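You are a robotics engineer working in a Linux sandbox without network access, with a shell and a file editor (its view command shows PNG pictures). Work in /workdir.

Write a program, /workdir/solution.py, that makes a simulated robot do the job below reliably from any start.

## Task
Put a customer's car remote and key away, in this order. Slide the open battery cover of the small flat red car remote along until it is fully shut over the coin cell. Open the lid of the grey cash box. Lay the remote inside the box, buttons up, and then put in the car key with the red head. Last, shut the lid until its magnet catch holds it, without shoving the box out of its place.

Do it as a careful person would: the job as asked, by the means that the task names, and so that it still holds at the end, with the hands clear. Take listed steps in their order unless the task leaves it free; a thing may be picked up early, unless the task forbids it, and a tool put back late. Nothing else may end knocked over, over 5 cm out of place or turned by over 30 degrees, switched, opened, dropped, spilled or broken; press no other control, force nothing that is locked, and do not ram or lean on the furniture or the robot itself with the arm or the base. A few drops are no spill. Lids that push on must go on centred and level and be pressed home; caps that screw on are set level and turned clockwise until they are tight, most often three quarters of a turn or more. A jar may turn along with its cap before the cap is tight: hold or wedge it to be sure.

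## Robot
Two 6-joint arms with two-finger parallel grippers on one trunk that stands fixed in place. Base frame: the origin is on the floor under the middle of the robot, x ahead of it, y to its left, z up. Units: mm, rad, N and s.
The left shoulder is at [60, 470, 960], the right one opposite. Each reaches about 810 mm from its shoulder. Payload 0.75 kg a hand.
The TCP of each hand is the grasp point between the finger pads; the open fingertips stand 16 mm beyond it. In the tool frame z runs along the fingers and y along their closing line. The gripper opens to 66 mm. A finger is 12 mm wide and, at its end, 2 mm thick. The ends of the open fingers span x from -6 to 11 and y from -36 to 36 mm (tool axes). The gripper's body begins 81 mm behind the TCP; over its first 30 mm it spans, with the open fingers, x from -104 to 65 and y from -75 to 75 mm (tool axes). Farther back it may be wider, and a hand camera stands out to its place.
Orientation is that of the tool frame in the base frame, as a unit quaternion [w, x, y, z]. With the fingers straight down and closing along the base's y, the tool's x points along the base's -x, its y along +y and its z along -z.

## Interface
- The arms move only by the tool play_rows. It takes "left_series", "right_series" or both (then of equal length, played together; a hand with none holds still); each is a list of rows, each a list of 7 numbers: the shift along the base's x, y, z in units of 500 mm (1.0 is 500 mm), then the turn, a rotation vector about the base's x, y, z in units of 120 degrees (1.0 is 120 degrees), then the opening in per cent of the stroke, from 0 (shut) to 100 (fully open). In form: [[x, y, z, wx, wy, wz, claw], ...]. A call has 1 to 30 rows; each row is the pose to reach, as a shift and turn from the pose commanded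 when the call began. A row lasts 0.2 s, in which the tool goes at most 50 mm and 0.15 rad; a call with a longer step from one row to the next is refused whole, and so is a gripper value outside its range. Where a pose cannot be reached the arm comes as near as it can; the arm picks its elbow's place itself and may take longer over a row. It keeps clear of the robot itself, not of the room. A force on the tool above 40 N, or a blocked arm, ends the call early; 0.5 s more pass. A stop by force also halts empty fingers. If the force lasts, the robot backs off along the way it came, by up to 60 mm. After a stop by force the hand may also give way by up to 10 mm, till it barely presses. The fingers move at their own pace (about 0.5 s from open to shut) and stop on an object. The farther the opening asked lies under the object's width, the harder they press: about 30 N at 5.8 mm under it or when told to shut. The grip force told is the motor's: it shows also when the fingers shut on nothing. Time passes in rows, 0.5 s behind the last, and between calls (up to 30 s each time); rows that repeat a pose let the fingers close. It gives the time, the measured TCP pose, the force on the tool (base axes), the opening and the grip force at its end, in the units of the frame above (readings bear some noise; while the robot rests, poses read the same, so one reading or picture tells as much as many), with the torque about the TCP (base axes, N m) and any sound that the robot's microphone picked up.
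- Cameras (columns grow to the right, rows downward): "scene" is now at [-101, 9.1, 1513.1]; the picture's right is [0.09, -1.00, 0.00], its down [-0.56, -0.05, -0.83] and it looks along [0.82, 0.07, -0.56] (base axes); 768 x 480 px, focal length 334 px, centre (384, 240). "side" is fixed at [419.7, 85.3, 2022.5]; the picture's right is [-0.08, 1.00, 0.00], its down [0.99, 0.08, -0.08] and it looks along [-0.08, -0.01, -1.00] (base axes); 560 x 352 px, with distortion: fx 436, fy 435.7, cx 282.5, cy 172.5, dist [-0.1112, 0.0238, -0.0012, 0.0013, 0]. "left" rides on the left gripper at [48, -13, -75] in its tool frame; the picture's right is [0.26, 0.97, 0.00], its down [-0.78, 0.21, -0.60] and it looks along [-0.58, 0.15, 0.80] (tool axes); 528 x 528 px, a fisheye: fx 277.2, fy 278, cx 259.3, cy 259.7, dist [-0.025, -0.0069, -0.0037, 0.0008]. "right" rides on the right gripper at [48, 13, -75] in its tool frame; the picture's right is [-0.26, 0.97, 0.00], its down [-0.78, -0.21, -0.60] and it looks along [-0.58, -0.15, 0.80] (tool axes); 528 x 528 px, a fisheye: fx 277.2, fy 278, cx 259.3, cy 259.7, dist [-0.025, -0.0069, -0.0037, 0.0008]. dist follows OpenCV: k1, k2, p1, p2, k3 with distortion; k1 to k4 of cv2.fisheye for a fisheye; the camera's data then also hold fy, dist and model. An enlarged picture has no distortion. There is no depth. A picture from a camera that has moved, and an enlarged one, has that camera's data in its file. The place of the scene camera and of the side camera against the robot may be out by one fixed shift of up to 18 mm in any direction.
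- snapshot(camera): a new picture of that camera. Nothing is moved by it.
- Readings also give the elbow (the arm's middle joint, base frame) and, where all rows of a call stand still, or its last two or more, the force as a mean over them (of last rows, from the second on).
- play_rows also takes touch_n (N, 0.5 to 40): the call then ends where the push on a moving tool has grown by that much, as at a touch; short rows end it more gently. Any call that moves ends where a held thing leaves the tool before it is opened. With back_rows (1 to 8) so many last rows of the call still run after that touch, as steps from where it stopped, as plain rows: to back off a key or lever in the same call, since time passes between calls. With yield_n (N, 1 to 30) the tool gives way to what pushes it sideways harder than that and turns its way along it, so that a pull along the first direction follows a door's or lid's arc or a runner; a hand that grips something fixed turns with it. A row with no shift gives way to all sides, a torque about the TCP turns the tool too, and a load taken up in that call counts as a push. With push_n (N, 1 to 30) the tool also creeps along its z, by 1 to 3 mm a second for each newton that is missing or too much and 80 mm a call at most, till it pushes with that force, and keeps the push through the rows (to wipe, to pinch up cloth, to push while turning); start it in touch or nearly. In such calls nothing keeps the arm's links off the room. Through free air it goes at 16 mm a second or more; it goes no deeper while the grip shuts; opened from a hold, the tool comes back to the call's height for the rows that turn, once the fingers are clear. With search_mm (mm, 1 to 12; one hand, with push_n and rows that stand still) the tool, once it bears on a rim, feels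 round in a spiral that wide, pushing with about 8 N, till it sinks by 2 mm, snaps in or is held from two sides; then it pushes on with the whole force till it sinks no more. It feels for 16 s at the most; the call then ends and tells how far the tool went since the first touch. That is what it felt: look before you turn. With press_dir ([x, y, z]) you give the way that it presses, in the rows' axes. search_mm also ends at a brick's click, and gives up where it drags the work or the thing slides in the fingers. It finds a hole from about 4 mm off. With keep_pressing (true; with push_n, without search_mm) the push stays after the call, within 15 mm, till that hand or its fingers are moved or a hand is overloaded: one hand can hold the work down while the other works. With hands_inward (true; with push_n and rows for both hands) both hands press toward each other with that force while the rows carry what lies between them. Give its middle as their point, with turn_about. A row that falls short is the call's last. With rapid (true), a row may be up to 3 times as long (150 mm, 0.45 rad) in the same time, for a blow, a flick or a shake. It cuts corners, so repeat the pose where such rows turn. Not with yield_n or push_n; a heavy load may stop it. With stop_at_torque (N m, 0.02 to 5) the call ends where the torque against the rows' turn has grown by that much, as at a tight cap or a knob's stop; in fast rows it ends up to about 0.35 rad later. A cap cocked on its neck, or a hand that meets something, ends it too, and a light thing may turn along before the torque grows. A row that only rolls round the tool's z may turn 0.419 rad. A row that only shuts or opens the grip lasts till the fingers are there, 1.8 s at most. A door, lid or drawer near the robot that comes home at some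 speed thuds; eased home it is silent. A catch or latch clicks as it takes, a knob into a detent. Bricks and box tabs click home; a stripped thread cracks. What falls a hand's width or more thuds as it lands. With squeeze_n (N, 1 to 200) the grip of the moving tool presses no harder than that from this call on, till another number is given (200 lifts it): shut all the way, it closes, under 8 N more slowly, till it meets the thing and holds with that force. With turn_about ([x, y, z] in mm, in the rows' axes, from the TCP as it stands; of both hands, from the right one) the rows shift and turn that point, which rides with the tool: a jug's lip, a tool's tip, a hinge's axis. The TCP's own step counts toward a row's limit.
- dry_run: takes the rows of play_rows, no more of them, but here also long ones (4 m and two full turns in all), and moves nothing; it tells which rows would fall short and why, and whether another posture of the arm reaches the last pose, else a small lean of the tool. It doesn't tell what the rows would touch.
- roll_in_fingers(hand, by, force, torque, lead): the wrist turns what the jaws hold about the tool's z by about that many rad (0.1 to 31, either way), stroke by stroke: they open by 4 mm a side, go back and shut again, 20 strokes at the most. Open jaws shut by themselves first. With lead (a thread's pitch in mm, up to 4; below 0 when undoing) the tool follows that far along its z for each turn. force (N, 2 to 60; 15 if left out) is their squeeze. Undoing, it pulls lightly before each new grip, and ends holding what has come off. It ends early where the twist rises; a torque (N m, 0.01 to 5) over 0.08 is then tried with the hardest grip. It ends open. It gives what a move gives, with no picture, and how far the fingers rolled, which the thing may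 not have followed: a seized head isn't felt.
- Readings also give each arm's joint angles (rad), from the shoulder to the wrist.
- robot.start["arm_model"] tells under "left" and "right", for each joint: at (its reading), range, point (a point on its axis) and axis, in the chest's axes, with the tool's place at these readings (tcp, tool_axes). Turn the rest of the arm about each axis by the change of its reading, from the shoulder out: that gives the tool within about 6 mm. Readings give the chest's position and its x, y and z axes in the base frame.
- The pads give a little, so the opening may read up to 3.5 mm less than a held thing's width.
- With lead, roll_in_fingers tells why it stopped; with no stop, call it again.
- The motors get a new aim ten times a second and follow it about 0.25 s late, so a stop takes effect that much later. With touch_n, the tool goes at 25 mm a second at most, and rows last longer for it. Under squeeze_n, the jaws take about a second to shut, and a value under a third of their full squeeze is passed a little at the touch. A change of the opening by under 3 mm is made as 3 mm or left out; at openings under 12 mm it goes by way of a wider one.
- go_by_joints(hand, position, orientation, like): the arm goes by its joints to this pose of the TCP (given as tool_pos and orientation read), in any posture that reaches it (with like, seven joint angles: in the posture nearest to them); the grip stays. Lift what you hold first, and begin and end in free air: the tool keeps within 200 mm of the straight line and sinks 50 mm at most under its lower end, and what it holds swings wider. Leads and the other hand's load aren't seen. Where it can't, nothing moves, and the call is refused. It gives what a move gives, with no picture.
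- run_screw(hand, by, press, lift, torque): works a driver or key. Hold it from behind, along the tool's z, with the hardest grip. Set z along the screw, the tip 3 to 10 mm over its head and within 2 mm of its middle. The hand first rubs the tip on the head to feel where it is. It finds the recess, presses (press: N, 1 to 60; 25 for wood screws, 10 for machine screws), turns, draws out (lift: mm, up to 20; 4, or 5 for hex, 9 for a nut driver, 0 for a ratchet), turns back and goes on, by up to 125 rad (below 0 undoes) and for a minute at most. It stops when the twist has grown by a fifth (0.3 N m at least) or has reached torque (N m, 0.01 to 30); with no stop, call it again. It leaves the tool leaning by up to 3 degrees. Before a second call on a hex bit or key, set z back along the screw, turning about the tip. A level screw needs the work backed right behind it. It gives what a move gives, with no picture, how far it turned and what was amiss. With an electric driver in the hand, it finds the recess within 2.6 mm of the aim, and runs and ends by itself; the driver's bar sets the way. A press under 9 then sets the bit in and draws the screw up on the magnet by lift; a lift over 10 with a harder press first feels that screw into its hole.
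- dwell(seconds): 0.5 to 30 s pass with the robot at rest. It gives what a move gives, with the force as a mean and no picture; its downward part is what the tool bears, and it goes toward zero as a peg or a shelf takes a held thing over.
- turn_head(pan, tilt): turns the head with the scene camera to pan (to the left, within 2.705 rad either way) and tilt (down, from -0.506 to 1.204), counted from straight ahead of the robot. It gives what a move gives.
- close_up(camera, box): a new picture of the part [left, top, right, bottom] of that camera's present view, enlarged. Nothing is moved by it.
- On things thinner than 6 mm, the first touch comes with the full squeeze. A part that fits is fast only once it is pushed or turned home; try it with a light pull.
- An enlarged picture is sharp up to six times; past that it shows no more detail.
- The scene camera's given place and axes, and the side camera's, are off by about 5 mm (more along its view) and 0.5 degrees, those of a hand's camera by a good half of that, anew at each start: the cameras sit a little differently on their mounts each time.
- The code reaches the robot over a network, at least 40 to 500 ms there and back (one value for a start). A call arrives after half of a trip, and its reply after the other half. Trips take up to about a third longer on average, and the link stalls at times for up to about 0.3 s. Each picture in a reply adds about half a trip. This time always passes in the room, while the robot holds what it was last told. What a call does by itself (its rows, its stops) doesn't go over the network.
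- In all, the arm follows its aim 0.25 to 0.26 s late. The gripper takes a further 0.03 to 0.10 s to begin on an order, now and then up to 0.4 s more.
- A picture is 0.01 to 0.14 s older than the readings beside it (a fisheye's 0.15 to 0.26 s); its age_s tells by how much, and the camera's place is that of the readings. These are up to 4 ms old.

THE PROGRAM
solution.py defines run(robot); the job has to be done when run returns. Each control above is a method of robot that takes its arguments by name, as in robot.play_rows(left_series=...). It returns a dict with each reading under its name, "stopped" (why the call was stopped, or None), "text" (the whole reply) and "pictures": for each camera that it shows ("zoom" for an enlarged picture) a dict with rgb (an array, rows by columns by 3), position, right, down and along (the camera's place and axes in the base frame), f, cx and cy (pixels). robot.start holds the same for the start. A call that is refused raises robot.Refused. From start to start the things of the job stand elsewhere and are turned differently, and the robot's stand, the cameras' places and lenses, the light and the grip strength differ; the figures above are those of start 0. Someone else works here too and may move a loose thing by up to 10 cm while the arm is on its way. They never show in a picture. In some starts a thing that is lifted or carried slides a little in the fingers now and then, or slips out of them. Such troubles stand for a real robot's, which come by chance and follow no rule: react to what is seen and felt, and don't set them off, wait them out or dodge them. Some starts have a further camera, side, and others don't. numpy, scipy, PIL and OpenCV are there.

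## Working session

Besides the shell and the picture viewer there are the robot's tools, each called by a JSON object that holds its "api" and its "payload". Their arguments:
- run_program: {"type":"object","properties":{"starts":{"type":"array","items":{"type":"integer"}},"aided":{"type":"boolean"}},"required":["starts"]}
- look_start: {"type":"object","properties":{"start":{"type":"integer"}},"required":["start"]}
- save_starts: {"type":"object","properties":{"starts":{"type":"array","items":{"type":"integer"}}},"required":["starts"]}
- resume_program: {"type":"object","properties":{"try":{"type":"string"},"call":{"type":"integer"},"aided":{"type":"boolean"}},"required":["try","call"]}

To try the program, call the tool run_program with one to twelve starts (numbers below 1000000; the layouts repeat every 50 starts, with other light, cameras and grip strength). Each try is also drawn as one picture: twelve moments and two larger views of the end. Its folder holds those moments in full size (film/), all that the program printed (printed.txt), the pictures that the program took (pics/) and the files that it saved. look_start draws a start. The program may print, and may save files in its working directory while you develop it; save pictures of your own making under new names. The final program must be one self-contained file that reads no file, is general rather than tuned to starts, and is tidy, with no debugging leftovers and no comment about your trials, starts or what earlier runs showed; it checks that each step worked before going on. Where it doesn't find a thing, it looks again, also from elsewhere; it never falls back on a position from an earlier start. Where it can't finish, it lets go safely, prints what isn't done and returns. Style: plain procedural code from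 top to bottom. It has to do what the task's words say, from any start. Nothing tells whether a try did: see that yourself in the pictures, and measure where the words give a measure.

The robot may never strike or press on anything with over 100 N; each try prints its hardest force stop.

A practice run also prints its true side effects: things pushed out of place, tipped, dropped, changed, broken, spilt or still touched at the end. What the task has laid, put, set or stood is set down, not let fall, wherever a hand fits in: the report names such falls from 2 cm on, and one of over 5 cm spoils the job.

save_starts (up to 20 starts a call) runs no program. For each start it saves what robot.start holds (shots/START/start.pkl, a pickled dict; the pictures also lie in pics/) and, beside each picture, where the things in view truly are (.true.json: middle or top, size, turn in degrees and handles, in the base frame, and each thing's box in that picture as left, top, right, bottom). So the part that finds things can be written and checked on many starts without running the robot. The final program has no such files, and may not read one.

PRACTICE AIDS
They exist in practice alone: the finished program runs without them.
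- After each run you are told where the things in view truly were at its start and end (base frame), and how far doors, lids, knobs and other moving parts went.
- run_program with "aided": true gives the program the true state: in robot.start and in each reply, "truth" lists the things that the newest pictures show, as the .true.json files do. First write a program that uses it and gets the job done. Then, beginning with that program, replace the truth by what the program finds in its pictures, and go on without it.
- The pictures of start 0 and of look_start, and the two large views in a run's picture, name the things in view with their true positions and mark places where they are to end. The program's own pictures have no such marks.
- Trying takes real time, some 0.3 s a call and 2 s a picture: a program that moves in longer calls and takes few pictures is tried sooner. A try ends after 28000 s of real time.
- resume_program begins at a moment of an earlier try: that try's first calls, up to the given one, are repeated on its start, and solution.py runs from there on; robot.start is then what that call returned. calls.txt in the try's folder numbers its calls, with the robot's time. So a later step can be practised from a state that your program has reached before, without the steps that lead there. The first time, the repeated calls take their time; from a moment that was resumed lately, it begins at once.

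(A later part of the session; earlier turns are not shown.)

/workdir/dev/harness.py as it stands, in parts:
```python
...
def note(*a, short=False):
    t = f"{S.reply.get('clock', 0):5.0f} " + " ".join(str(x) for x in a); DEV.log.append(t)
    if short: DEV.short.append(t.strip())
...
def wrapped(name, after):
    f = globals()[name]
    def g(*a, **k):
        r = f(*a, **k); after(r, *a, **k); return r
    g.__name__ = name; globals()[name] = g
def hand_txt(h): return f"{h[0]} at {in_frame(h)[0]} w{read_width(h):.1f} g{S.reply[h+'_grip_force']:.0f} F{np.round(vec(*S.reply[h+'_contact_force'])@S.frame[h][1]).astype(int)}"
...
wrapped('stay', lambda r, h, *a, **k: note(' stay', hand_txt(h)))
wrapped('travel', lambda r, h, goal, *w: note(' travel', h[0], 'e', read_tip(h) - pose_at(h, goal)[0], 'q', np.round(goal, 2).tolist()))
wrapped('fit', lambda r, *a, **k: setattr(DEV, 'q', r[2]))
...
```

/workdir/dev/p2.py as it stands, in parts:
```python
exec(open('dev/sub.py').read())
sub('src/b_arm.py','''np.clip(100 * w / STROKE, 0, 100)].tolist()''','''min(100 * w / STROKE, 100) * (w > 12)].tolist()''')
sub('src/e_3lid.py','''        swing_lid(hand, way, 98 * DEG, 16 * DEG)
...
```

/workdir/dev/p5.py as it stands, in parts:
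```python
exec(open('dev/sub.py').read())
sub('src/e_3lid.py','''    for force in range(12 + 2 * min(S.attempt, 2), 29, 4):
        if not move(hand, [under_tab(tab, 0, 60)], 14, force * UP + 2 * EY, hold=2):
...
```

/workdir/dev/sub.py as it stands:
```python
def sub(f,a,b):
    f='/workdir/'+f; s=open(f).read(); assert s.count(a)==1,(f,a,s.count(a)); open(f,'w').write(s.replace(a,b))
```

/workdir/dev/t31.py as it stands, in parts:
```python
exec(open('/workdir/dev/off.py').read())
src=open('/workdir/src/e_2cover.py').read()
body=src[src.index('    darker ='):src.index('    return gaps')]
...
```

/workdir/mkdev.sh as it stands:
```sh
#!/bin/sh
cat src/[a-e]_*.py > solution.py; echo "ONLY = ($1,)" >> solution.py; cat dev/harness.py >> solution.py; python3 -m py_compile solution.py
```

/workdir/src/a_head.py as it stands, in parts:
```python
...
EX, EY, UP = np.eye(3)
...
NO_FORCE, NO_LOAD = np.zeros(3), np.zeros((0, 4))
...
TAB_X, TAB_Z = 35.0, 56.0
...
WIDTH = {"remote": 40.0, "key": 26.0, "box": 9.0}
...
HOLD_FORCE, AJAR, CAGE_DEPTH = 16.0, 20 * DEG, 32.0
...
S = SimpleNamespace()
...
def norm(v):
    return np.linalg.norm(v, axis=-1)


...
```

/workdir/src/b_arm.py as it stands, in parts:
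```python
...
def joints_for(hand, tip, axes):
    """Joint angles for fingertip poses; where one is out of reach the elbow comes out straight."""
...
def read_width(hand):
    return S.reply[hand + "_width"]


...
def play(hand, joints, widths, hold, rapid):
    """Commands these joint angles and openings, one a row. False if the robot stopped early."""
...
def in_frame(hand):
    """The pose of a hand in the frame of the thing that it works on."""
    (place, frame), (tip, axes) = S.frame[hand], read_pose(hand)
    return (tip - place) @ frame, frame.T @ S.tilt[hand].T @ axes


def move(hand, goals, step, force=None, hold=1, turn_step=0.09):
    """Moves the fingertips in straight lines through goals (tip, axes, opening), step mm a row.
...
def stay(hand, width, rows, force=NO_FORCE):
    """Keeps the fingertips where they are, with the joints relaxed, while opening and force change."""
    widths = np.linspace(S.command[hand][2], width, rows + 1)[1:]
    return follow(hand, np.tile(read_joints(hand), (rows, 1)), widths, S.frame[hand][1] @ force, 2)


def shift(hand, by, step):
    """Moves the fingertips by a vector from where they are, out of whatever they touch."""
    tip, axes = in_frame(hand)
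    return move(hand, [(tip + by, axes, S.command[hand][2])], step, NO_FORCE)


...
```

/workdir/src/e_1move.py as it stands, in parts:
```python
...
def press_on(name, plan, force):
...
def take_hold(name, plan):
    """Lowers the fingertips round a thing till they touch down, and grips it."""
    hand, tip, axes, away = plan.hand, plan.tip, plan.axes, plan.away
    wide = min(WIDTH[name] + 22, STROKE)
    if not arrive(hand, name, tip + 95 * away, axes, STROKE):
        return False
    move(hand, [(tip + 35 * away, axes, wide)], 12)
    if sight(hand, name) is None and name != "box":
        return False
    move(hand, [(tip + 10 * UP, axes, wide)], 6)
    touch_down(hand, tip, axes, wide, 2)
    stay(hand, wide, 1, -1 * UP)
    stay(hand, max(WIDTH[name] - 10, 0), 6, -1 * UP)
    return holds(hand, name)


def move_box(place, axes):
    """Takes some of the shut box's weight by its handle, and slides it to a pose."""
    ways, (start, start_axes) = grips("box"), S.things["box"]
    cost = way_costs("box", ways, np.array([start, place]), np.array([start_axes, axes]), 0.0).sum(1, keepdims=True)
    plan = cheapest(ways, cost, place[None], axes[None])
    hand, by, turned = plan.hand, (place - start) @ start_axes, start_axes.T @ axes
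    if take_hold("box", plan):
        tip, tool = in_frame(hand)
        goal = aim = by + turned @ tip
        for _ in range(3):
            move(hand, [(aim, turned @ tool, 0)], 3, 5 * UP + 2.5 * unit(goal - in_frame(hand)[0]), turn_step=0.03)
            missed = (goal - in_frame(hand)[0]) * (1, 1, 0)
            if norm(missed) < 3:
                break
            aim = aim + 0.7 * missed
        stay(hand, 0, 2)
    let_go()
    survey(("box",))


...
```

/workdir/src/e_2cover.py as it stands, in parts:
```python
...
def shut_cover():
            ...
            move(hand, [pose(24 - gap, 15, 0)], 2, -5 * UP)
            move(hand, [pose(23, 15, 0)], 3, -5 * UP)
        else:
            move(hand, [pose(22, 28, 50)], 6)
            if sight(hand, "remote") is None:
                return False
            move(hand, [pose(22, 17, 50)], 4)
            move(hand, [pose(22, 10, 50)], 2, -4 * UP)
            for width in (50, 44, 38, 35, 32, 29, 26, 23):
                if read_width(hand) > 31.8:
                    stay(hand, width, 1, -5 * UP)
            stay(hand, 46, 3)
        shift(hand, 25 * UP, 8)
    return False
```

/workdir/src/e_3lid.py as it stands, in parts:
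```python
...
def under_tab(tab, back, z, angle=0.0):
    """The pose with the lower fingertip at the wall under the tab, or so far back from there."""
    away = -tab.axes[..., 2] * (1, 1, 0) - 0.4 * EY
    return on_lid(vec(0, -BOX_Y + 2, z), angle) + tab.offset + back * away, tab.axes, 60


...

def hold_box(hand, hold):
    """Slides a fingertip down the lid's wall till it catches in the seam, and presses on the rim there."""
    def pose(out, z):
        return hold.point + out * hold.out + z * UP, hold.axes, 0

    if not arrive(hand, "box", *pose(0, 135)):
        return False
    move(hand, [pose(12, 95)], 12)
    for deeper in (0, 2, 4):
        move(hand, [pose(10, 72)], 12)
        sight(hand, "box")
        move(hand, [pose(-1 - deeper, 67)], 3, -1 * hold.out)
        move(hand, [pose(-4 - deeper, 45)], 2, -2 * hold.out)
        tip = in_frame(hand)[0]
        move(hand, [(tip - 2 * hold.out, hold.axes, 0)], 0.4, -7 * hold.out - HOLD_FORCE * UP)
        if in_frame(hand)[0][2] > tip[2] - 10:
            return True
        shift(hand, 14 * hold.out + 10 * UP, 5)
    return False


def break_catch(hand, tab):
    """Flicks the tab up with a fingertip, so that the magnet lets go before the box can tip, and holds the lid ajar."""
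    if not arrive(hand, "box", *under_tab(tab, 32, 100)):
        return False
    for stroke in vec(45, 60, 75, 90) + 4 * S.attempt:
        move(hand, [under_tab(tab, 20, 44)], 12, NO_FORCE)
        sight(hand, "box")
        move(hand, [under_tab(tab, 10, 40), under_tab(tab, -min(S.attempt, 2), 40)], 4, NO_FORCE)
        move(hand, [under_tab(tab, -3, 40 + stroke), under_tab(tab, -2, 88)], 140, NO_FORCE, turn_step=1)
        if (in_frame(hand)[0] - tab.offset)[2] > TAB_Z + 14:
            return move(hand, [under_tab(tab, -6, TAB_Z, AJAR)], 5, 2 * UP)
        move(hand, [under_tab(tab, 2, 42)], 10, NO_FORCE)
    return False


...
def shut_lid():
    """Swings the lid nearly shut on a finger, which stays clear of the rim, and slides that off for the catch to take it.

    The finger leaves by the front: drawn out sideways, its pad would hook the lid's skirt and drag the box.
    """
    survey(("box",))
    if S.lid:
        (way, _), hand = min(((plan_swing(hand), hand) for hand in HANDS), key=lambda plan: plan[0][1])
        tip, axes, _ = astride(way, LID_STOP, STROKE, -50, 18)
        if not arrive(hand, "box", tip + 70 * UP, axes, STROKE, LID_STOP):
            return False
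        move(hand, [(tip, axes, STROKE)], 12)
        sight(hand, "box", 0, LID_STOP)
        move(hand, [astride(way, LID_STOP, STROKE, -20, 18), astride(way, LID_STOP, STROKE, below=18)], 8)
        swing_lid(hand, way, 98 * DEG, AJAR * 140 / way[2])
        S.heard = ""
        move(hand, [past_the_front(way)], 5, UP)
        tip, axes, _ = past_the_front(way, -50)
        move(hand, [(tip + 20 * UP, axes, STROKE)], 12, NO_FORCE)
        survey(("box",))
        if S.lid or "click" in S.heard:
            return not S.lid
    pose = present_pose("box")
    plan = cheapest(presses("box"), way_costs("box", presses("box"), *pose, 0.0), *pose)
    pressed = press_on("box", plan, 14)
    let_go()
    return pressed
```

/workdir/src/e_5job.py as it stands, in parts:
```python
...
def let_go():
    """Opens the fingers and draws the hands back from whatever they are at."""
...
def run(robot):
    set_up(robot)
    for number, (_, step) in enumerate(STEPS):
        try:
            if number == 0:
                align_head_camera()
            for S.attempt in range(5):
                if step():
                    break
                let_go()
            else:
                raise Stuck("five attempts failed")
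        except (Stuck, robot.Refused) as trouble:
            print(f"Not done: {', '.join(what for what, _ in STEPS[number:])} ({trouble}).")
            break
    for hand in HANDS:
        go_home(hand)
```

```bash
cd /workdir && cat > /tmp/ed.py <<'E'
exec(open('dev/sub.py').read())
sub('src/e_3lid.py','''def hold_box(hand, hold):''','''def meet_wall(hand, pose, inward, force):
    """Moves to a pose at a wall, and on by as much as the hand stayed short of it. Gives that extra shift."""
    move(hand, [pose], 3, force)
    extra = np.clip((pose[0] - in_frame(hand)[0]) @ inward, 0, 8) * inward
    if norm(extra) > 1:
        move(hand, [(pose[0] + extra, *pose[1:])], 3, force)
    return extra


def hold_box(hand, hold):''')
sub('src/e_3lid.py','''        move(hand, [pose(-1 - deeper, 67)], 3, -1 * hold.out)
        move(hand, [pose(-4 - deeper, 45)], 2, -2 * hold.out)
''','''        deeper += norm(meet_wall(hand, pose(-1 - deeper, 67), -hold.out, -hold.out))
        move(hand, [pose(-4 - deeper, 45)], 2, -2 * hold.out)
''')
sub('src/e_3lid.py','''        move(hand, [under_tab(tab, 10, 40), under_tab(tab, -min(S.attempt, 2), 40)], 4, NO_FORCE)
        move(hand, [under_tab(tab, -3, 40 + stroke), under_tab(tab, -2, 88)], 140, NO_FORCE, turn_step=1)
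''','''        move(hand, [under_tab(tab, 12, 40)], 4, NO_FORCE, 0)
        extra = meet_wall(hand, under_tab(tab, -1 - min(S.attempt, 2), 40), EY, NO_FORCE)
        flick = under_tab(tab, -3, 40 + stroke), under_tab(tab, -3, 88)
        move(hand, [(tip + extra, axes, width) for tip, axes, width in flick], 140, NO_FORCE, turn_step=1)
''')
sub('src/e_3lid.py','''            return move(hand, [under_tab(tab, -6, TAB_Z, AJAR)], 5, 2 * UP)
''','''            tip, axes, width = under_tab(tab, -6, TAB_Z, AJAR)
            return move(hand, [(tip + extra, axes, width)], 5, 2 * UP)
''')
sub('src/e_3lid.py','''    pressed = press_on("box", plan, 14)
    let_go()
    return pressed
''','''    return press_on("box", plan, 14) and shift(plan.hand, 60 * plan.away, 10)
''')
sub('src/b_arm.py','min(S.attempt, 2)','min(S.attempt, 4)')
sub('src/e_5job.py','for S.attempt in range(5):','for S.attempt in range(8):')
sub('src/e_5job.py','five attempts failed','eight attempts failed')
E
python3 /tmp/ed.py; sed -n '/== layi/,/== putt/p' runs/056_start60/log.txt | cut -c1-170; sed -n '/== shut-box/,$p' runs/056_start72/log.txt | cut -c1-170 | head -22
```

```text
  241 == layi-rem True [412 -71 71]
  246  travel r e [-1.3 -2.3  6.1] q [0.0, -0.14, 1.39, 0.0, 1.89, 0.0]
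  246 survey#30 @106 {'b': [419, -67, 71], 'k': [336, 307, -47]} lid 105 | lid 105.0 piv [331.0, -42.0, 934.0] cov 0.0 rem [430.0, -44.0, 890.0] key [347.0, 289.0, 883.0]
  259  travel l e [-1.9 -1.4  4.2] q [-0.35, -0.28, 2.16, -0.32, 0.81, -2.5]
  259 sight#31 key ok q0.99 lid0 d [-6.1 -1.2 -3.4] tilt [1.2 0.2 0. ] tip [-11.7   2.7 106.1]
  262  move l at [-4.6  0.1 32.6] w47.6 g0 F[1 3 9] e [-1.9  0.1 -5.9]
  262 sight#32 key ok q1.00 lid0 d [-5.5 -3.2 -2.4] tilt [1.4 0.6 0. ] tip [-6.5  1.  31.6]
  265  move l at [ 2.9  0.5 12.6] w47.6 g0 F[1 3 7] e [-1.5  0.5 -0.9]
  267  move l at [2.5 0.1 4.1] w47.6 g0 F[-13   0  28] e [-1.8  0.1  4.6]
  269  stay l at [1.3 0.5 3.5] w47.9 g0 F[ 2 -1 -7]
  272  stay l at [0.4 0.1 3.3] w24.9 g31 F[ 4  0 -1]
  275  move l at [-11.   -1.7  85.8] w24.9 g31 F[  2  -1 -12] e [ 0.3 -1.7  4.3]
  284  travel l e [-1.5 -2.6 -6.3] q [-0.85, 0.92, 0.63, -0.46, 1.34, -2.04]
  284 sight#33 box ok q0.75 lid105 d [-6.9 -0.2 -4. ] tilt [2.3 0.3 0. ] tip [ 9.5 34.5 83.2]
  290  move l at [-2.9 38.2 24.6] w24.9 g31 F[-3 -9  8] e [-1.3 -1.8  3.1]
  293  move l at [-1.8 34.8 11.3] w24.9 g32 F[ 1 -2 15] e [ 2.5 -5.2  7.8]
  295  stay l at [-2.6 34.1 11.5] w39.8 g0 F[ -7 -13   4]
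  298  move l at [10.9 34.3 77.4] w39.8 g0 F[  2   4 -10] e [-0.4  0.2 -4. ]
  298 sight#34 key ok q1.00 lid0 d [0. 0. 0.] tilt [4.9 0.6 0. ] tip [-17.7  -1.1  71.3]
  298 carry key l c122 True
  298 == putt-key True [413 -71 72]
  415 == shut-box True [439 171 -132]
  415 survey#49 @191 {'b': [438, 167, -132]} lid 0 | lid -0.0 piv [503.0, 113.0, 934.0] cov 0.0 rem [428.0, 129.0, 890.0] key [479.0, 216.0, 887.0]
  420  travel l e [-3.2 -7.3 -5.8] q [-0.73, 0.68, 0.64, 0.14, 1.82, -1.53]
  420 sight#50 box ok q0.87 lid0 d [ 5.9 -3.7 -0.7] tilt [ 0.8 -4.7  0. ] tip [  8.5  -4.7 171.5]
  423  move l at [ -0.4  -0.9 111.4] w30.7 g0 F[ 2 24  4] e [ 2.7 -0.9 -5.2]
  423 sight#51 box ok q0.90 lid0 d [ 6.  -4.3  0.4] tilt [ 1.2 -4.7  0. ] tip [ -0.8  -1.5 110.4]
  425  move l at [ 0.4 -0.4 89.3] w30.7 g0 F[ 1 16  6] e [ 5.4 -0.4 -2.3]
  427  move l at [ 0.7 -0.5 82.3] w30.7 g0 F[ 1 -3 11] e [ 5.7 -0.5  4.7]
  428  stay l at [ 4.  -0.3 82.6] w30.7 g0 F[-1  1 -3]
  431  stay l at [ 8.9 -0.4 82.8] w7.7 g33 F[-1  2  0]
  434  move l at [39.4 -7.  83.1] w7.7 g33 F[ 2 24 -4] e [ 9.4 -0.4  0.3]
  436  move l at [22.9 -6.3 83.6] w7.7 g33 F[ 4 26 -1] e [-0.5  0.1  0.7]
  437  move l at [40.4 -7.7 84.3] w7.7 g33 F[ -2 -10 -12] e [12.  -1.   1.5]
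  438  stay l at [46.6 -8.3 84.1] w7.7 g33 F[ 0  5 -3]
  440  stay l at [51.1 -8.7 85.9] w21.8 g0 F[-2 -8 -7]
  443  move l at [ 58.3 -10.1 168.5] w21.8 g0 F[ -6 -22 -11] e [ 5.9 -1.3  2.7]
  447  travel l e [-2.2 -0.5 13.1] q [0.0, -0.14, 1.39, 0.0, 1.89, 0.0]
  447 survey#52 @208 {'b': [408, 144, -133]} lid 0 | lid -0.0 piv [472.0, 89.0, 934.0] cov 0.0 rem [398.0, 106.0, 890.0] key [449.0, 192.0, 887.0]
  447 move_box off [-11.2 -11.7] -1.7
  447 == leav-box False [409 147 -133]
  447 survey#53 @210 {'b': [408, 144, -133]} lid 0 | lid -0.0 piv [472.0, 89.0, 934.0] cov 0.0 rem [398.0, 106.0, 890.0] key [449.0, 192.0, 887.0]
  452  travel l e [-4.7 -7.6 -8. ] q [-0.69, 0.64, 0.7, -0.13, 1.81, -1.54]
```

```bash
cd /workdir && cat > /tmp/ed.py <<'E'
exec(open('dev/sub.py').read())
sub('src/b_arm.py','''def shift(hand, by, step):''','''def grip(hand, width, rows):
    """Changes the opening alone."""
    place, axes, before = S.command[hand]
    joints = joints_for(hand, place + axes @ S.tip[hand], axes)
    return play(hand, np.tile(joints, (rows, 1)), np.linspace(before, width, rows + 1)[1:], 2, False)


def shift(hand, by, step):''')
sub('src/e_2cover.py','''            for width in (50, 44, 38, 35, 32, 29, 26, 23):
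                if read_width(hand) > 31.8:
                    stay(hand, width, 1, -5 * UP)
''','''            stay(hand, 44, 2, -5 * UP)
            for width in (38, 35, 32, 29, 26, 23):
                if read_width(hand) > 31.8:
                    grip(hand, width, 1)
''')
sub('src/e_1move.py','''    stay(hand, max(WIDTH[name] - 10, 0), 6, -1 * UP)
''','''    grip(hand, max(WIDTH[name] - 10, 0), 6)
''')
sub('src/e_1move.py','''            aim = aim + 0.7 * missed
        stay(hand, 0, 2)
''','''            aim = aim + 0.7 * missed
''')
sub('dev/harness.py',"wrapped('travel',","wrapped('grip', lambda r, h, *a, **k: note(' grip', a[0], hand_txt(h)))\nwrapped('travel',")
E
python3 /tmp/ed.py; sh mkdev.sh 0,1,2,3,4,5
```

```text
(no output)
```

{"api": "run_program", "payload": {"starts": [129,82,84,85,86,87,88,89,90,91,92,93], "aided": true}}

```text
start 129: the program ran to its end; ended at 565 s after 268 calls; force stops 1, the hardest at 40 N; side effects: none; picture: runs/060_start129/film.png
truly, at the start (base frame, mm): red car remote battery cover middle [321.0, -12.0, 894.0], slid to 24.0 (shut 0.0, open 24.0); cash box lid middle [489.0, 36.0, 956.0], turned to -0.0 degrees (shut 0.0, open 105.0); red car remote middle [321.0, -13.0, 886.0], turned -171.0 degrees; car key middle [422.0, 322.0, 883.0], turned -58.0 degrees; blister pack middle [451.0, 429.0, 884.0], turned -88.0 degrees; blister pack middle [450.0, 519.0, 884.0], turned -87.0 degrees; blister pack middle [451.0, 609.0, 884.0], turned -91.0 degrees; access card middle [497.0, -372.0, 883.0], turned -91.0 degrees; battery pack middle [520.0, -620.0, 906.0], turned -82.0 degrees; card tray middle [530.0, -320.0, 886.0], turned -90.0 degrees; access card middle [563.0, -372.0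, 883.0], turned -89.0 degrees; access card middle [497.0, -268.0, 883.0], turned -91.0 degrees; battery pack middle [510.0, -730.0, 906.0], turned -95.0 degrees; access card middle [563.0, -268.0, 883.0], turned -90.0 degrees
truly, at the end (base frame, mm): red car remote battery cover middle [465.0, 61.0, 898.0], slid to 0.0 (shut 0.0, open 24.0); cash box lid middle [489.0, 35.0, 956.0], turned to -0.0 degrees (shut 0.0, open 105.0); red car remote middle [481.0, 77.0, 890.0], turned 135.0 degrees; car key middle [526.0, -1.0, 887.0], turned -66.0 degrees; blister pack middle [451.0, 429.0, 884.0], turned -88.0 degrees; blister pack middle [450.0, 519.0, 884.0], turned -87.0 degrees; blister pack middle [451.0, 609.0, 884.0], turned -91.0 degrees; access card middle [497.0, -372.0, 883.0], turned -91.0 degrees; battery pack middle [520.0, -620.0, 906.0], turned -82.0 degrees; card tray middle [530.0, -320.0, 886.0], turned -90.0 degrees; access card middle [497.0, -268.0, 883.0], turned -91.0 degrees; access card middle [563.0, -372.0, 883.0], turned -89.0 degrees; battery pack middle [510.0, -730.0, 906.0], turned -95.0 degrees; access card middle [563.0, -268.0, 883.0], turned -90.0 degrees
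truly, parts that move: red car remote battery cover slides from 0 (shut) to 24 (open) mm: 24 at the start, 0 to 24 on the way, 0 at the end; cash box lid turns from 0 (shut) to 105 (open) degrees: -0 at the start, -0 to 105 on the way, -0 at the end; red car remote lock button slides from 0 (shut) to 2 (open) mm: -0 at the start, -0 to -0 on the way, -0 at the end; red car remote unlock button slides from 0 (shut) to 2 (open) mm: -0 at the start, -0 to -0 on the way, -0 at the end; label printer print button slides from 0 (shut) to 2 (open) mm: -0 at the start, -0 to -0 on the way, -0 at the end; electronics bench cards drawer slides from 0 (shut) to 330 (open) mm: 0 at the start, 0 to 0 on the way, 0 at the end; label printer lid turns from 0 (shut) to 100 (open) degrees: -0 at the start, -0 to -0 on the way, -0 at the end; heat sealer arm turns from 0 (shut) to 28 (open) degrees: -0 at the start, -0 to -0 on the way, -0 at the end
37 cover 24.3 24.0; 50 cover 4.0 4.0; 62 STOP stopped in row 1 (right hand): the force on the tool passed its limit at 40 N (the reading; 62 HEARD thud, click; 69 cover -0.3 0.0; 72 == shut-bat True [487 36 95]; 104 STOP stopped in row 6 (left hand): the held thing left the tool; the commanded pose is now the; 104 HEARD thud; 107 carry remote l c3 False; 152 carry remote l c3 True; 200 move_box off [-11.2  -5.1] -0.1; 221 hold_box r True 0 lid -0.0; 239 break_catch l True 1 lid -0.0; 250 sight#31 box NONE q0.33 lid19 d [0. 0. 0.] tilt [0. 0. 0.] tip [-176.8  -15.6  180.7]; 256 == open-box False [434 38 121]; 299 hold_box r True 1 lid -0.0; 319 break_catch l True 2 lid 18.8; 334 ajar 22 lid 21.8; 367 == open-box True [421 42 120]; 408 carry remote l c1 True; 408 == layi-rem True [421 42 120]; 450 carry key l c1 True; 450 == putt-key True [421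 42 120]; 482 HEARD click; 497 == shut-box True [428 45 117]; 535 move_box off [9.3 6.1] -0.7; 535 == leav-box False [496 42 94]; 564 move_box off [-0.3 -1.6] 0.3; 564 == leav-box True [487 34 95]

start 82: the program ran to its end; ended at 306 s after 151 calls; force stops 0; side effects: none; picture: runs/060_start82/film.png
truly, at the start (base frame, mm): red car remote battery cover middle [332.0, -178.0, 894.0], slid to 24.0 (shut 0.0, open 24.0); cash box lid middle [434.0, 29.0, 956.0], turned to -0.0 degrees (shut 0.0, open 105.0); red car remote middle [333.0, -178.0, 886.0], turned -87.0 degrees; car key middle [589.0, 269.0, 883.0], turned -24.0 degrees; blister pack middle [450.0, 469.0, 884.0], turned -87.0 degrees; blister pack middle [451.0, 559.0, 884.0], turned -91.0 degrees; blister pack middle [451.0, 379.0, 884.0], turned -88.0 degrees; access card middle [497.0, -422.0, 883.0], turned -91.0 degrees; access card middle [497.0, -318.0, 883.0], turned -91.0 degrees; card tray middle [530.0, -370.0, 886.0], turned -90.0 degrees; access card middle [563.0, -422.0, 883.0], turned -89.0 degrees; red car remote unlock button middle [309.0, -189.0, 896.0], slid to -0.0 (shut 0.0, open 2.0); battery pack middle [520.0, -670.0, 906.0], turned -82.0 degrees; red car remote lock button middle [309.0, -170.0, 896.0], slid to -0.0 (shut 0.0, open 2.0); coin cell middle [355.0, -177.0, 890.0], turned -87.0 degrees; access card middle [563.0, -318.0, 883.0], turned -90.0 degrees
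truly, at the end (base frame, mm): red car remote battery cover middle [434.0, 13.0, 898.0], slid to 0.0 (shut 0.0, open 24.0); cash box lid middle [443.0, 29.0, 956.0], turned to -0.0 degrees (shut 0.0, open 105.0); red car remote middle [416.0, 0.0, 890.0], turned -54.0 degrees; cash box top [444.0, 28.0, 884.0], turned -135.0 degrees; car key middle [488.0, 73.0, 887.0], turned -35.0 degrees; blister pack middle [450.0, 469.0, 884.0], turned -87.0 degrees; blister pack middle [451.0, 559.0, 884.0], turned -91.0 degrees; blister pack middle [451.0, 379.0, 884.0], turned -88.0 degrees; access card middle [497.0, -422.0, 883.0], turned -91.0 degrees; access card middle [497.0, -318.0, 883.0], turned -91.0 degrees; card tray middle [530.0, -370.0, 886.0], turned -90.0 degrees; access card middle [563.0, -422.0, 883.0], turned -89.0 degrees; battery pack middle [520.0, -670.0, 906.0], turned -82.0 degrees; access card middle [563.0, -318.0, 883.0], turned -90.0 degrees
truly, parts that move: red car remote battery cover slides from 0 (shut) to 24 (open) mm: 24 at the start, 0 to 24 on the way, 0 at the end; cash box lid turns from 0 (shut) to 105 (open) degrees: -0 at the start, -0 to 105 on the way, -0 at the end; red car remote unlock button slides from 0 (shut) to 2 (open) mm: -0 at the start, -0 to -0 on the way, -0 at the end; red car remote lock button slides from 0 (shut) to 2 (open) mm: -0 at the start, -0 to -0 on the way, -0 at the end; label printer print button slides from 0 (shut) to 2 (open) mm: -0 at the start, -0 to -0 on the way, -0 at the end; electronics bench cards drawer slides from 0 (shut) to 330 (open) mm: 0 at the start, 0 to 0 on the way, 0 at the end; heat sealer arm turns from 0 (shut) to 28 (open) degrees: -0 at the start, -0 to -0 on the way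, -0 at the end; label printer lid turns from 0 (shut) to 100 (open) degrees: -0 at the start, -0 to -0 on the way, -0 at the end
31 cover 24.5 24.0; 42 cover 4.1 4.0; 57 HEARD thud; 63 cover -0.2 0.0; 65 == shut-bat True [436 27 -133]; 97 hold_box r True 0 lid -0.0; 120 break_catch l True 1 lid 20.4; 132 ajar 22 lid 22.4; 175 == open-box True [450 25 -134]; 218 carry remote r c1 True; 218 == layi-rem True [450 24 -134]; 261 carry key l c1 True; 261 == putt-key True [450 22 -134]; 296 HEARD click; 305 == shut-box True [444 28 -135]; 305 == leav-box True [444 28 -135]

start 84: the program ran to its end; ended at 391 s after 167 calls; force stops 0; side effects: none; picture: runs/060_start84/film.png
truly, at the start (base frame, mm): red car remote battery cover middle [421.0, -248.0, 894.0], slid to 24.0 (shut 0.0, open 24.0); cash box lid middle [456.0, -15.0, 956.0], turned to -0.0 degrees (shut 0.0, open 105.0); red car remote middle [420.0, -249.0, 886.0], turned 127.0 degrees; car key middle [426.0, 224.0, 883.0], turned -4.0 degrees; blister pack middle [451.0, 509.0, 884.0], turned -91.0 degrees; blister pack middle [450.0, 419.0, 884.0], turned -87.0 degrees; blister pack middle [451.0, 329.0, 884.0], turned -88.0 degrees; access card middle [497.0, -472.0, 883.0], turned -91.0 degrees; access card middle [497.0, -368.0, 883.0], turned -91.0 degrees; coin cell middle [402.0, -262.0, 890.0], turned 127.0 degrees; card tray middle [530.0, -420.0, 886.0], turned -90.0 degrees; red car remote lock button middle [445.0, -242.0, 896.0], slid to -0.0 (shut 0.0, open 2.0); access card middle [563.0, -472.0, 883.0], turned -89.0 degrees; red car remote unlock button middle [434.0, -227.0, 896.0], slid to -0.0 (shut 0.0, open 2.0); access card middle [563.0, -368.0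, 883.0], turned -90.0 degrees; battery pack middle [520.0, -720.0, 906.0], turned -82.0 degrees
truly, at the end (base frame, mm): red car remote battery cover middle [421.0, -35.0, 898.0], slid to 0.0 (shut 0.0, open 24.0); cash box lid middle [455.0, -14.0, 956.0], turned to -0.0 degrees (shut 0.0, open 105.0); red car remote middle [419.0, -13.0, 890.0], turned -176.0 degrees; cash box top [455.0, -12.0, 884.0], turned 4.0 degrees; car key middle [496.0, -7.0, 887.0], turned 5.0 degrees; blister pack middle [451.0, 509.0, 884.0], turned -91.0 degrees; blister pack middle [450.0, 419.0, 884.0], turned -87.0 degrees; access card middle [497.0, -472.0, 883.0], turned -91.0 degrees; blister pack middle [451.0, 329.0, 884.0], turned -88.0 degrees; access card middle [497.0, -368.0, 883.0], turned -91.0 degrees; card tray middle [530.0, -420.0, 886.0], turned -90.0 degrees; access card middle [563.0, -472.0, 883.0], turned -89.0 degrees; access card middle [563.0, -368.0, 883.0], turned -90.0 degrees; battery pack middle [520.0, -720.0, 906.0], turned -82.0 degrees; key record middle [450.0, 780.0, 880.0], its own corners [[336.0, 648.0, 880.0], [545.0, 633.0, 880.0], [564.0, 912.0, 880.0], [355.0, 927.0, 880.0]], 100% lying open
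truly, parts that move: red car remote battery cover slides from 0 (shut) to 24 (open) mm: 24 at the start, 0 to 24 on the way, 0 at the end; cash box lid turns from 0 (shut) to 105 (open) degrees: -0 at the start, -0 to 105 on the way, -0 at the end; red car remote lock button slides from 0 (shut) to 2 (open) mm: -0 at the start, -0 to -0 on the way, -0 at the end; red car remote unlock button slides from 0 (shut) to 2 (open) mm: -0 at the start, -0 to -0 on the way, -0 at the end; label printer print button slides from 0 (shut) to 2 (open) mm: -0 at the start, -0 to -0 on the way, -0 at the end; electronics bench cards drawer slides from 0 (shut) to 330 (open) mm: 0 at the start, 0 to 0 on the way, 0 at the end; heat sealer arm turns from 0 (shut) to 28 (open) degrees: -0 at the start, -0 to -0 on the way, -0 at the end; label printer lid turns from 0 (shut) to 100 (open) degrees: -0 at the start, -0 to -0 on the way, -0 at the end
40 cover 24.4 24.0; 55 cover 4.4 4.0; 68 STOP stopped in row 3 (right hand): the held thing left the tool; the commanded pose is now the; 68 HEARD thud; 77 cover 0.1 0.0; 80 == shut-bat True [456 -13 3]; 119 hold_box l True 0 lid -0.0; 139 break_catch r True 1 lid 18.7; 154 ajar 21 lid 20.9; 194 == open-box True [465 3 2]; 241 carry remote r c1 True; 241 == layi-rem True [466 3 2]; 293 carry key l c6 True; 293 == putt-key True [466 3 2]; 329 HEARD click; 349 == shut-box True [466 0 3]; 390 move_box off [-0.5  0.8] 0.7; 390 == leav-box True [455 -12 4]

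start 85: the program ran to its end; ended at 433 s after 188 calls; force stops 0; side effects: none; picture: runs/060_start85/film.png
truly, at the start (base frame, mm): red car remote battery cover middle [373.0, -109.0, 894.0], slid to 24.0 (shut 0.0, open 24.0); cash box lid middle [518.0, -20.0, 956.0], turned to -0.0 degrees (shut 0.0, open 105.0); red car remote middle [374.0, -109.0, 886.0], turned -102.0 degrees; cash box top [520.0, -20.0, 884.0], turned -90.0 degrees; car key middle [558.0, 229.0, 883.0], turned -58.0 degrees; blister pack middle [451.0, 509.0, 884.0], turned -91.0 degrees; blister pack middle [450.0, 419.0, 884.0], turned -87.0 degrees; blister pack middle [451.0, 329.0, 884.0], turned -88.0 degrees; access card middle [497.0, -472.0, 883.0], turned -91.0 degrees; access card middle [497.0, -368.0, 883.0], turned -91.0 degrees; card tray middle [530.0, -420.0, 886.0], turned -90.0 degrees; access card middle [563.0, -472.0, 883.0], turned -89.0 degrees; access card middle [563.0, -368.0, 883.0], turned -90.0 degrees; battery pack middle [520.0, -720.0, 906.0], turned -82.0 degrees; key record middle [450.0, 780.0, 880.0], its own corners [[336.0, 648.0, 880.0], [545.0, 633.0, 880.0], [564.0, 912.0, 880.0], [355.0, 927.0, 880.0]], 100% lying open; red car remote unlock button middle [349.0, -113.0, 896.0], slid to -0.0 (shut 0.0, open 2.0)
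truly, at the end (base frame, mm): red car remote battery cover middle [497.0, -66.0, 898.0], slid to 0.0 (shut 0.0, open 24.0); cash box lid middle [522.0, -23.0, 956.0], turned to -0.0 degrees (shut 0.0, open 105.0); red car remote middle [519.0, -58.0, 890.0], turned 110.0 degrees; cash box top [525.0, -23.0, 884.0], turned -91.0 degrees; car key middle [540.0, 10.0, 887.0], turned -12.0 degrees; blister pack middle [451.0, 509.0, 884.0], turned -91.0 degrees; blister pack middle [450.0, 419.0, 884.0], turned -87.0 degrees; blister pack middle [451.0, 329.0, 884.0], turned -88.0 degrees; access card middle [497.0, -472.0, 883.0], turned -91.0 degrees; access card middle [497.0, -368.0, 883.0], turned -91.0 degrees; card tray middle [530.0, -420.0, 886.0], turned -90.0 degrees; access card middle [563.0, -472.0, 883.0], turned -89.0 degrees; access card middle [563.0, -368.0, 883.0], turned -90.0 degrees; battery pack middle [520.0, -720.0, 906.0], turned -82.0 degrees; key record middle [450.0, 780.0, 880.0], its own corners [[336.0, 648.0, 880.0], [545.0, 633.0, 880.0], [564.0, 912.0, 880.0], [355.0, 927.0, 880.0]], 100% lying open
truly, parts that move: red car remote battery cover slides from 0 (shut) to 24 (open) mm: 24 at the start, -0 to 24 on the way, 0 at the end; cash box lid turns from 0 (shut) to 105 (open) degrees: -0 at the start, -0 to 105 on the way, -0 at the end; red car remote unlock button slides from 0 (shut) to 2 (open) mm: -0 at the start, -0 to -0 on the way, -0 at the end; red car remote lock button slides from 0 (shut) to 2 (open) mm: -0 at the start, -0 to -0 on the way, -0 at the end; label printer print button slides from 0 (shut) to 2 (open) mm: -0 at the start, -0 to -0 on the way, -0 at the end; electronics bench cards drawer slides from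 0 (shut) to 330 (open) mm: 0 at the start, 0 to 0 on the way, 0 at the end; label printer lid turns from 0 (shut) to 100 (open) degrees: -0 at the start, -0 to -0 on the way, -0 at the end; heat sealer arm turns from 0 (shut) to 28 (open) degrees: -0 at the start, -0 to -0 on the way, -0 at the end
62 carry remote r c0 True; 76 cover 23.4 24.0; 90 cover 3.3 3.9; 107 HEARD thud; 114 cover 0.0 0.0; 117 == shut-bat True [520 -20 -90]; 146 hold_box r True 0 lid -0.0; 172 break_catch l True 1 lid 20.7; 186 ajar 23 lid 23.2; 233 == open-box True [531 -8 -92]; 283 carry remote r c3 True; 283 == layi-rem True [531 -8 -92]; 345 carry key l c4 True; 345 == putt-key True [527 -6 -93]; 385 HEARD click; 396 == shut-box True [520 -8 -94]; 432 move_box off [ 4.7 -3. ] -0.9; 432 == leav-box True [525 -23 -91]

start 86: the program ran to its end; ended at 375 s after 170 calls; force stops 0; side effects: none; picture: runs/060_start86/film.png
truly, at the start (base frame, mm): red car remote battery cover middle [338.0, -207.0, 894.0], slid to 24.0 (shut 0.0, open 24.0); cash box lid middle [402.0, 48.0, 956.0], turned to -0.0 degrees (shut 0.0, open 105.0); red car remote middle [337.0, -207.0, 886.0], turned 109.0 degrees; car key middle [405.0, 252.0, 883.0], turned -171.0 degrees; blister pack middle [450.0, 469.0, 884.0], turned -87.0 degrees; blister pack middle [451.0, 559.0, 884.0], turned -91.0 degrees; blister pack middle [451.0, 379.0, 884.0], turned -88.0 degrees; access card middle [497.0, -422.0, 883.0], turned -91.0 degrees; access card middle [497.0, -318.0, 883.0], turned -91.0 degrees; coin cell middle [316.0, -214.0, 890.0], turned 109.0 degrees; card tray middle [530.0, -370.0, 886.0], turned -90.0 degrees; red car remote lock button middle [363.0, -208.0, 896.0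], slid to -0.0 (shut 0.0, open 2.0); access card middle [563.0, -422.0, 883.0], turned -89.0 degrees; red car remote unlock button middle [357.0, -190.0, 896.0], slid to -0.0 (shut 0.0, open 2.0); battery pack middle [520.0, -670.0, 906.0], turned -82.0 degrees; access card middle [563.0, -318.0, 883.0], turned -90.0 degrees
truly, at the end (base frame, mm): red car remote battery cover middle [343.0, 16.0, 898.0], slid to 0.0 (shut 0.0, open 24.0); cash box lid middle [398.0, 51.0, 956.0], turned to -0.0 degrees (shut 0.0, open 105.0); red car remote middle [362.0, 27.0, 890.0], turned 118.0 degrees; cash box top [399.0, 49.0, 884.0], turned -161.0 degrees; car key middle [448.0, 72.0, 887.0], turned 118.0 degrees; blister pack middle [450.0, 469.0, 884.0], turned -87.0 degrees; blister pack middle [451.0, 559.0, 884.0], turned -91.0 degrees; blister pack middle [451.0, 379.0, 884.0], turned -88.0 degrees; access card middle [497.0, -422.0, 883.0], turned -91.0 degrees; access card middle [497.0, -318.0, 883.0], turned -91.0 degrees; card tray middle [530.0, -370.0, 886.0], turned -90.0 degrees; access card middle [563.0, -422.0, 883.0], turned -89.0 degrees; battery pack middle [520.0, -670.0, 906.0], turned -82.0 degrees; access card middle [563.0, -318.0, 883.0], turned -90.0 degrees
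truly, parts that move: red car remote battery cover slides from 0 (shut) to 24 (open) mm: 24 at the start, -0 to 24 on the way, 0 at the end; cash box lid turns from 0 (shut) to 105 (open) degrees: -0 at the start, -0 to 105 on the way, -0 at the end; red car remote lock button slides from 0 (shut) to 2 (open) mm: -0 at the start, -0 to -0 on the way, -0 at the end; red car remote unlock button slides from 0 (shut) to 2 (open) mm: -0 at the start, -0 to -0 on the way, -0 at the end; label printer print button slides from 0 (shut) to 2 (open) mm: -0 at the start, -0 to -0 on the way, -0 at the end; electronics bench cards drawer slides from 0 (shut) to 330 (open) mm: 0 at the start, 0 to 0 on the way, 0 at the end; heat sealer arm turns from 0 (shut) to 28 (open) degrees: -0 at the start, -0 to -0 on the way, -0 at the end; label printer lid turns from 0 (shut) to 100 (open) degrees: -0 at the start, -0 to -0 on the way, -0 at the end
34 cover 23.3 24.0; 46 cover 4.3 4.0; 59 HEARD thud; 65 cover 0.4 0.0; 67 == shut-bat True [403 46 -162]; 100 hold_box r True 0 lid -0.0; 119 break_catch l True 1 lid 19.8; 132 ajar 21 lid 21.6; 170 == open-box True [416 36 -163]; 219 carry remote r c1 True; 219 == layi-rem True [417 34 -163]; 279 carry key l c1 True; 279 == putt-key True [415 35 -163]; 314 HEARD click; 333 == shut-box True [415 39 -164]; 374 move_box off [-4.7  2.7] 0.3; 374 == leav-box True [399 49 -161]

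start 87: the program ran to its end; ended at 389 s after 169 calls; force stops 0; side effects: none; picture: runs/060_start87/film.png
truly, at the start (base frame, mm): red car remote battery cover middle [339.0, -178.0, 894.0], slid to 24.0 (shut 0.0, open 24.0); cash box lid middle [481.0, -17.0, 956.0], turned to -0.0 degrees (shut 0.0, open 105.0); red car remote middle [338.0, -179.0, 886.0], turned 149.0 degrees; car key middle [425.0, 216.0, 883.0], turned 102.0 degrees; blister pack middle [451.0, 509.0, 884.0], turned -91.0 degrees; blister pack middle [450.0, 419.0, 884.0], turned -87.0 degrees; access card middle [497.0, -472.0, 883.0], turned -91.0 degrees; blister pack middle [451.0, 329.0, 884.0], turned -88.0 degrees; access card middle [497.0, -368.0, 883.0], turned -91.0 degrees; card tray middle [530.0, -420.0, 886.0], turned -90.0 degrees; access card middle [563.0, -472.0, 883.0], turned -89.0 degrees; coin cell middle [327.0, -198.0, 890.0], turned 149.0 degrees; access card middle [563.0, -368.0, 883.0], turned -90.0 degrees; red car remote lock button middle [359.0, -163.0, 896.0], slid to -0.0 (shut 0.0, open 2.0); red car remote unlock button middle [342.0, -154.0, 896.0], slid to -0.0 (shut 0.0, open 2.0); battery pack middle [520.0, -720.0, 906.0], turned -82.0 degrees
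truly, at the end (base frame, mm): red car remote battery cover middle [502.0, -49.0, 898.0], slid to 0.0 (shut 0.0, open 24.0); cash box lid middle [479.0, -16.0, 956.0], turned to -0.0 degrees (shut 0.0, open 105.0); red car remote middle [480.0, -54.0, 890.0], turned -76.0 degrees; cash box top [481.0, -16.0, 884.0], turned -95.0 degrees; car key middle [474.0, 27.0, 887.0], turned 164.0 degrees; blister pack middle [451.0, 509.0, 884.0], turned -91.0 degrees; blister pack middle [450.0, 419.0, 884.0], turned -87.0 degrees; access card middle [497.0, -472.0, 883.0], turned -91.0 degrees; blister pack middle [451.0, 329.0, 884.0], turned -88.0 degrees; access card middle [497.0, -368.0, 883.0], turned -91.0 degrees; card tray middle [530.0, -420.0, 886.0], turned -90.0 degrees; access card middle [563.0, -472.0, 883.0], turned -89.0 degrees; access card middle [563.0, -368.0, 883.0], turned -90.0 degrees; battery pack middle [520.0, -720.0, 906.0], turned -82.0 degrees; key record middle [450.0, 780.0, 880.0], its own corners [[336.0, 648.0, 880.0], [545.0, 633.0, 880.0], [564.0, 912.0, 880.0], [355.0, 927.0, 880.0]], 100% lying open
truly, parts that move: red car remote battery cover slides from 0 (shut) to 24 (open) mm: 24 at the start, 0 to 24 on the way, 0 at the end; cash box lid turns from 0 (shut) to 105 (open) degrees: -0 at the start, -0 to 105 on the way, -0 at the end; red car remote lock button slides from 0 (shut) to 2 (open) mm: -0 at the start, -0 to -0 on the way, -0 at the end; red car remote unlock button slides from 0 (shut) to 2 (open) mm: -0 at the start, -0 to -0 on the way, -0 at the end; label printer print button slides from 0 (shut) to 2 (open) mm: -0 at the start, -0 to -0 on the way, -0 at the end; electronics bench cards drawer slides from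 0 (shut) to 330 (open) mm: 0 at the start, 0 to 0 on the way, 0 at the end; heat sealer arm turns from 0 (shut) to 28 (open) degrees: -0 at the start, -0 to -0 on the way, -0 at the end; label printer lid turns from 0 (shut) to 100 (open) degrees: -0 at the start, -0 to -0 on the way, -0 at the end
39 cover 24.2 24.0; 53 cover 4.2 4.0; 72 STOP stopped in row 2 (right hand): the held thing left the tool; the commanded pose is now the; 72 HEARD thud; 78 cover -0.2 0.0; 81 == shut-bat True [483 -17 -95]; 114 hold_box r True 0 lid -0.0; 140 break_catch l True 1 lid 21.7; 154 ajar 23 lid 23.8; 200 == open-box True [496 -13 -97]; 246 carry remote r c2 True; 246 == layi-rem True [496 -13 -97]; 305 carry key l c1 True; 305 == putt-key True [496 -13 -97]; 345 HEARD click; 356 == shut-box True [492 -13 -99]; 387 move_box off [-1.9  1.3] -0.3; 387 == leav-box True [481 -16 -95]

start 88: the program ran to its end; ended at 411 s after 167 calls; force stops 0; side effects: none; picture: runs/060_start88/film.png
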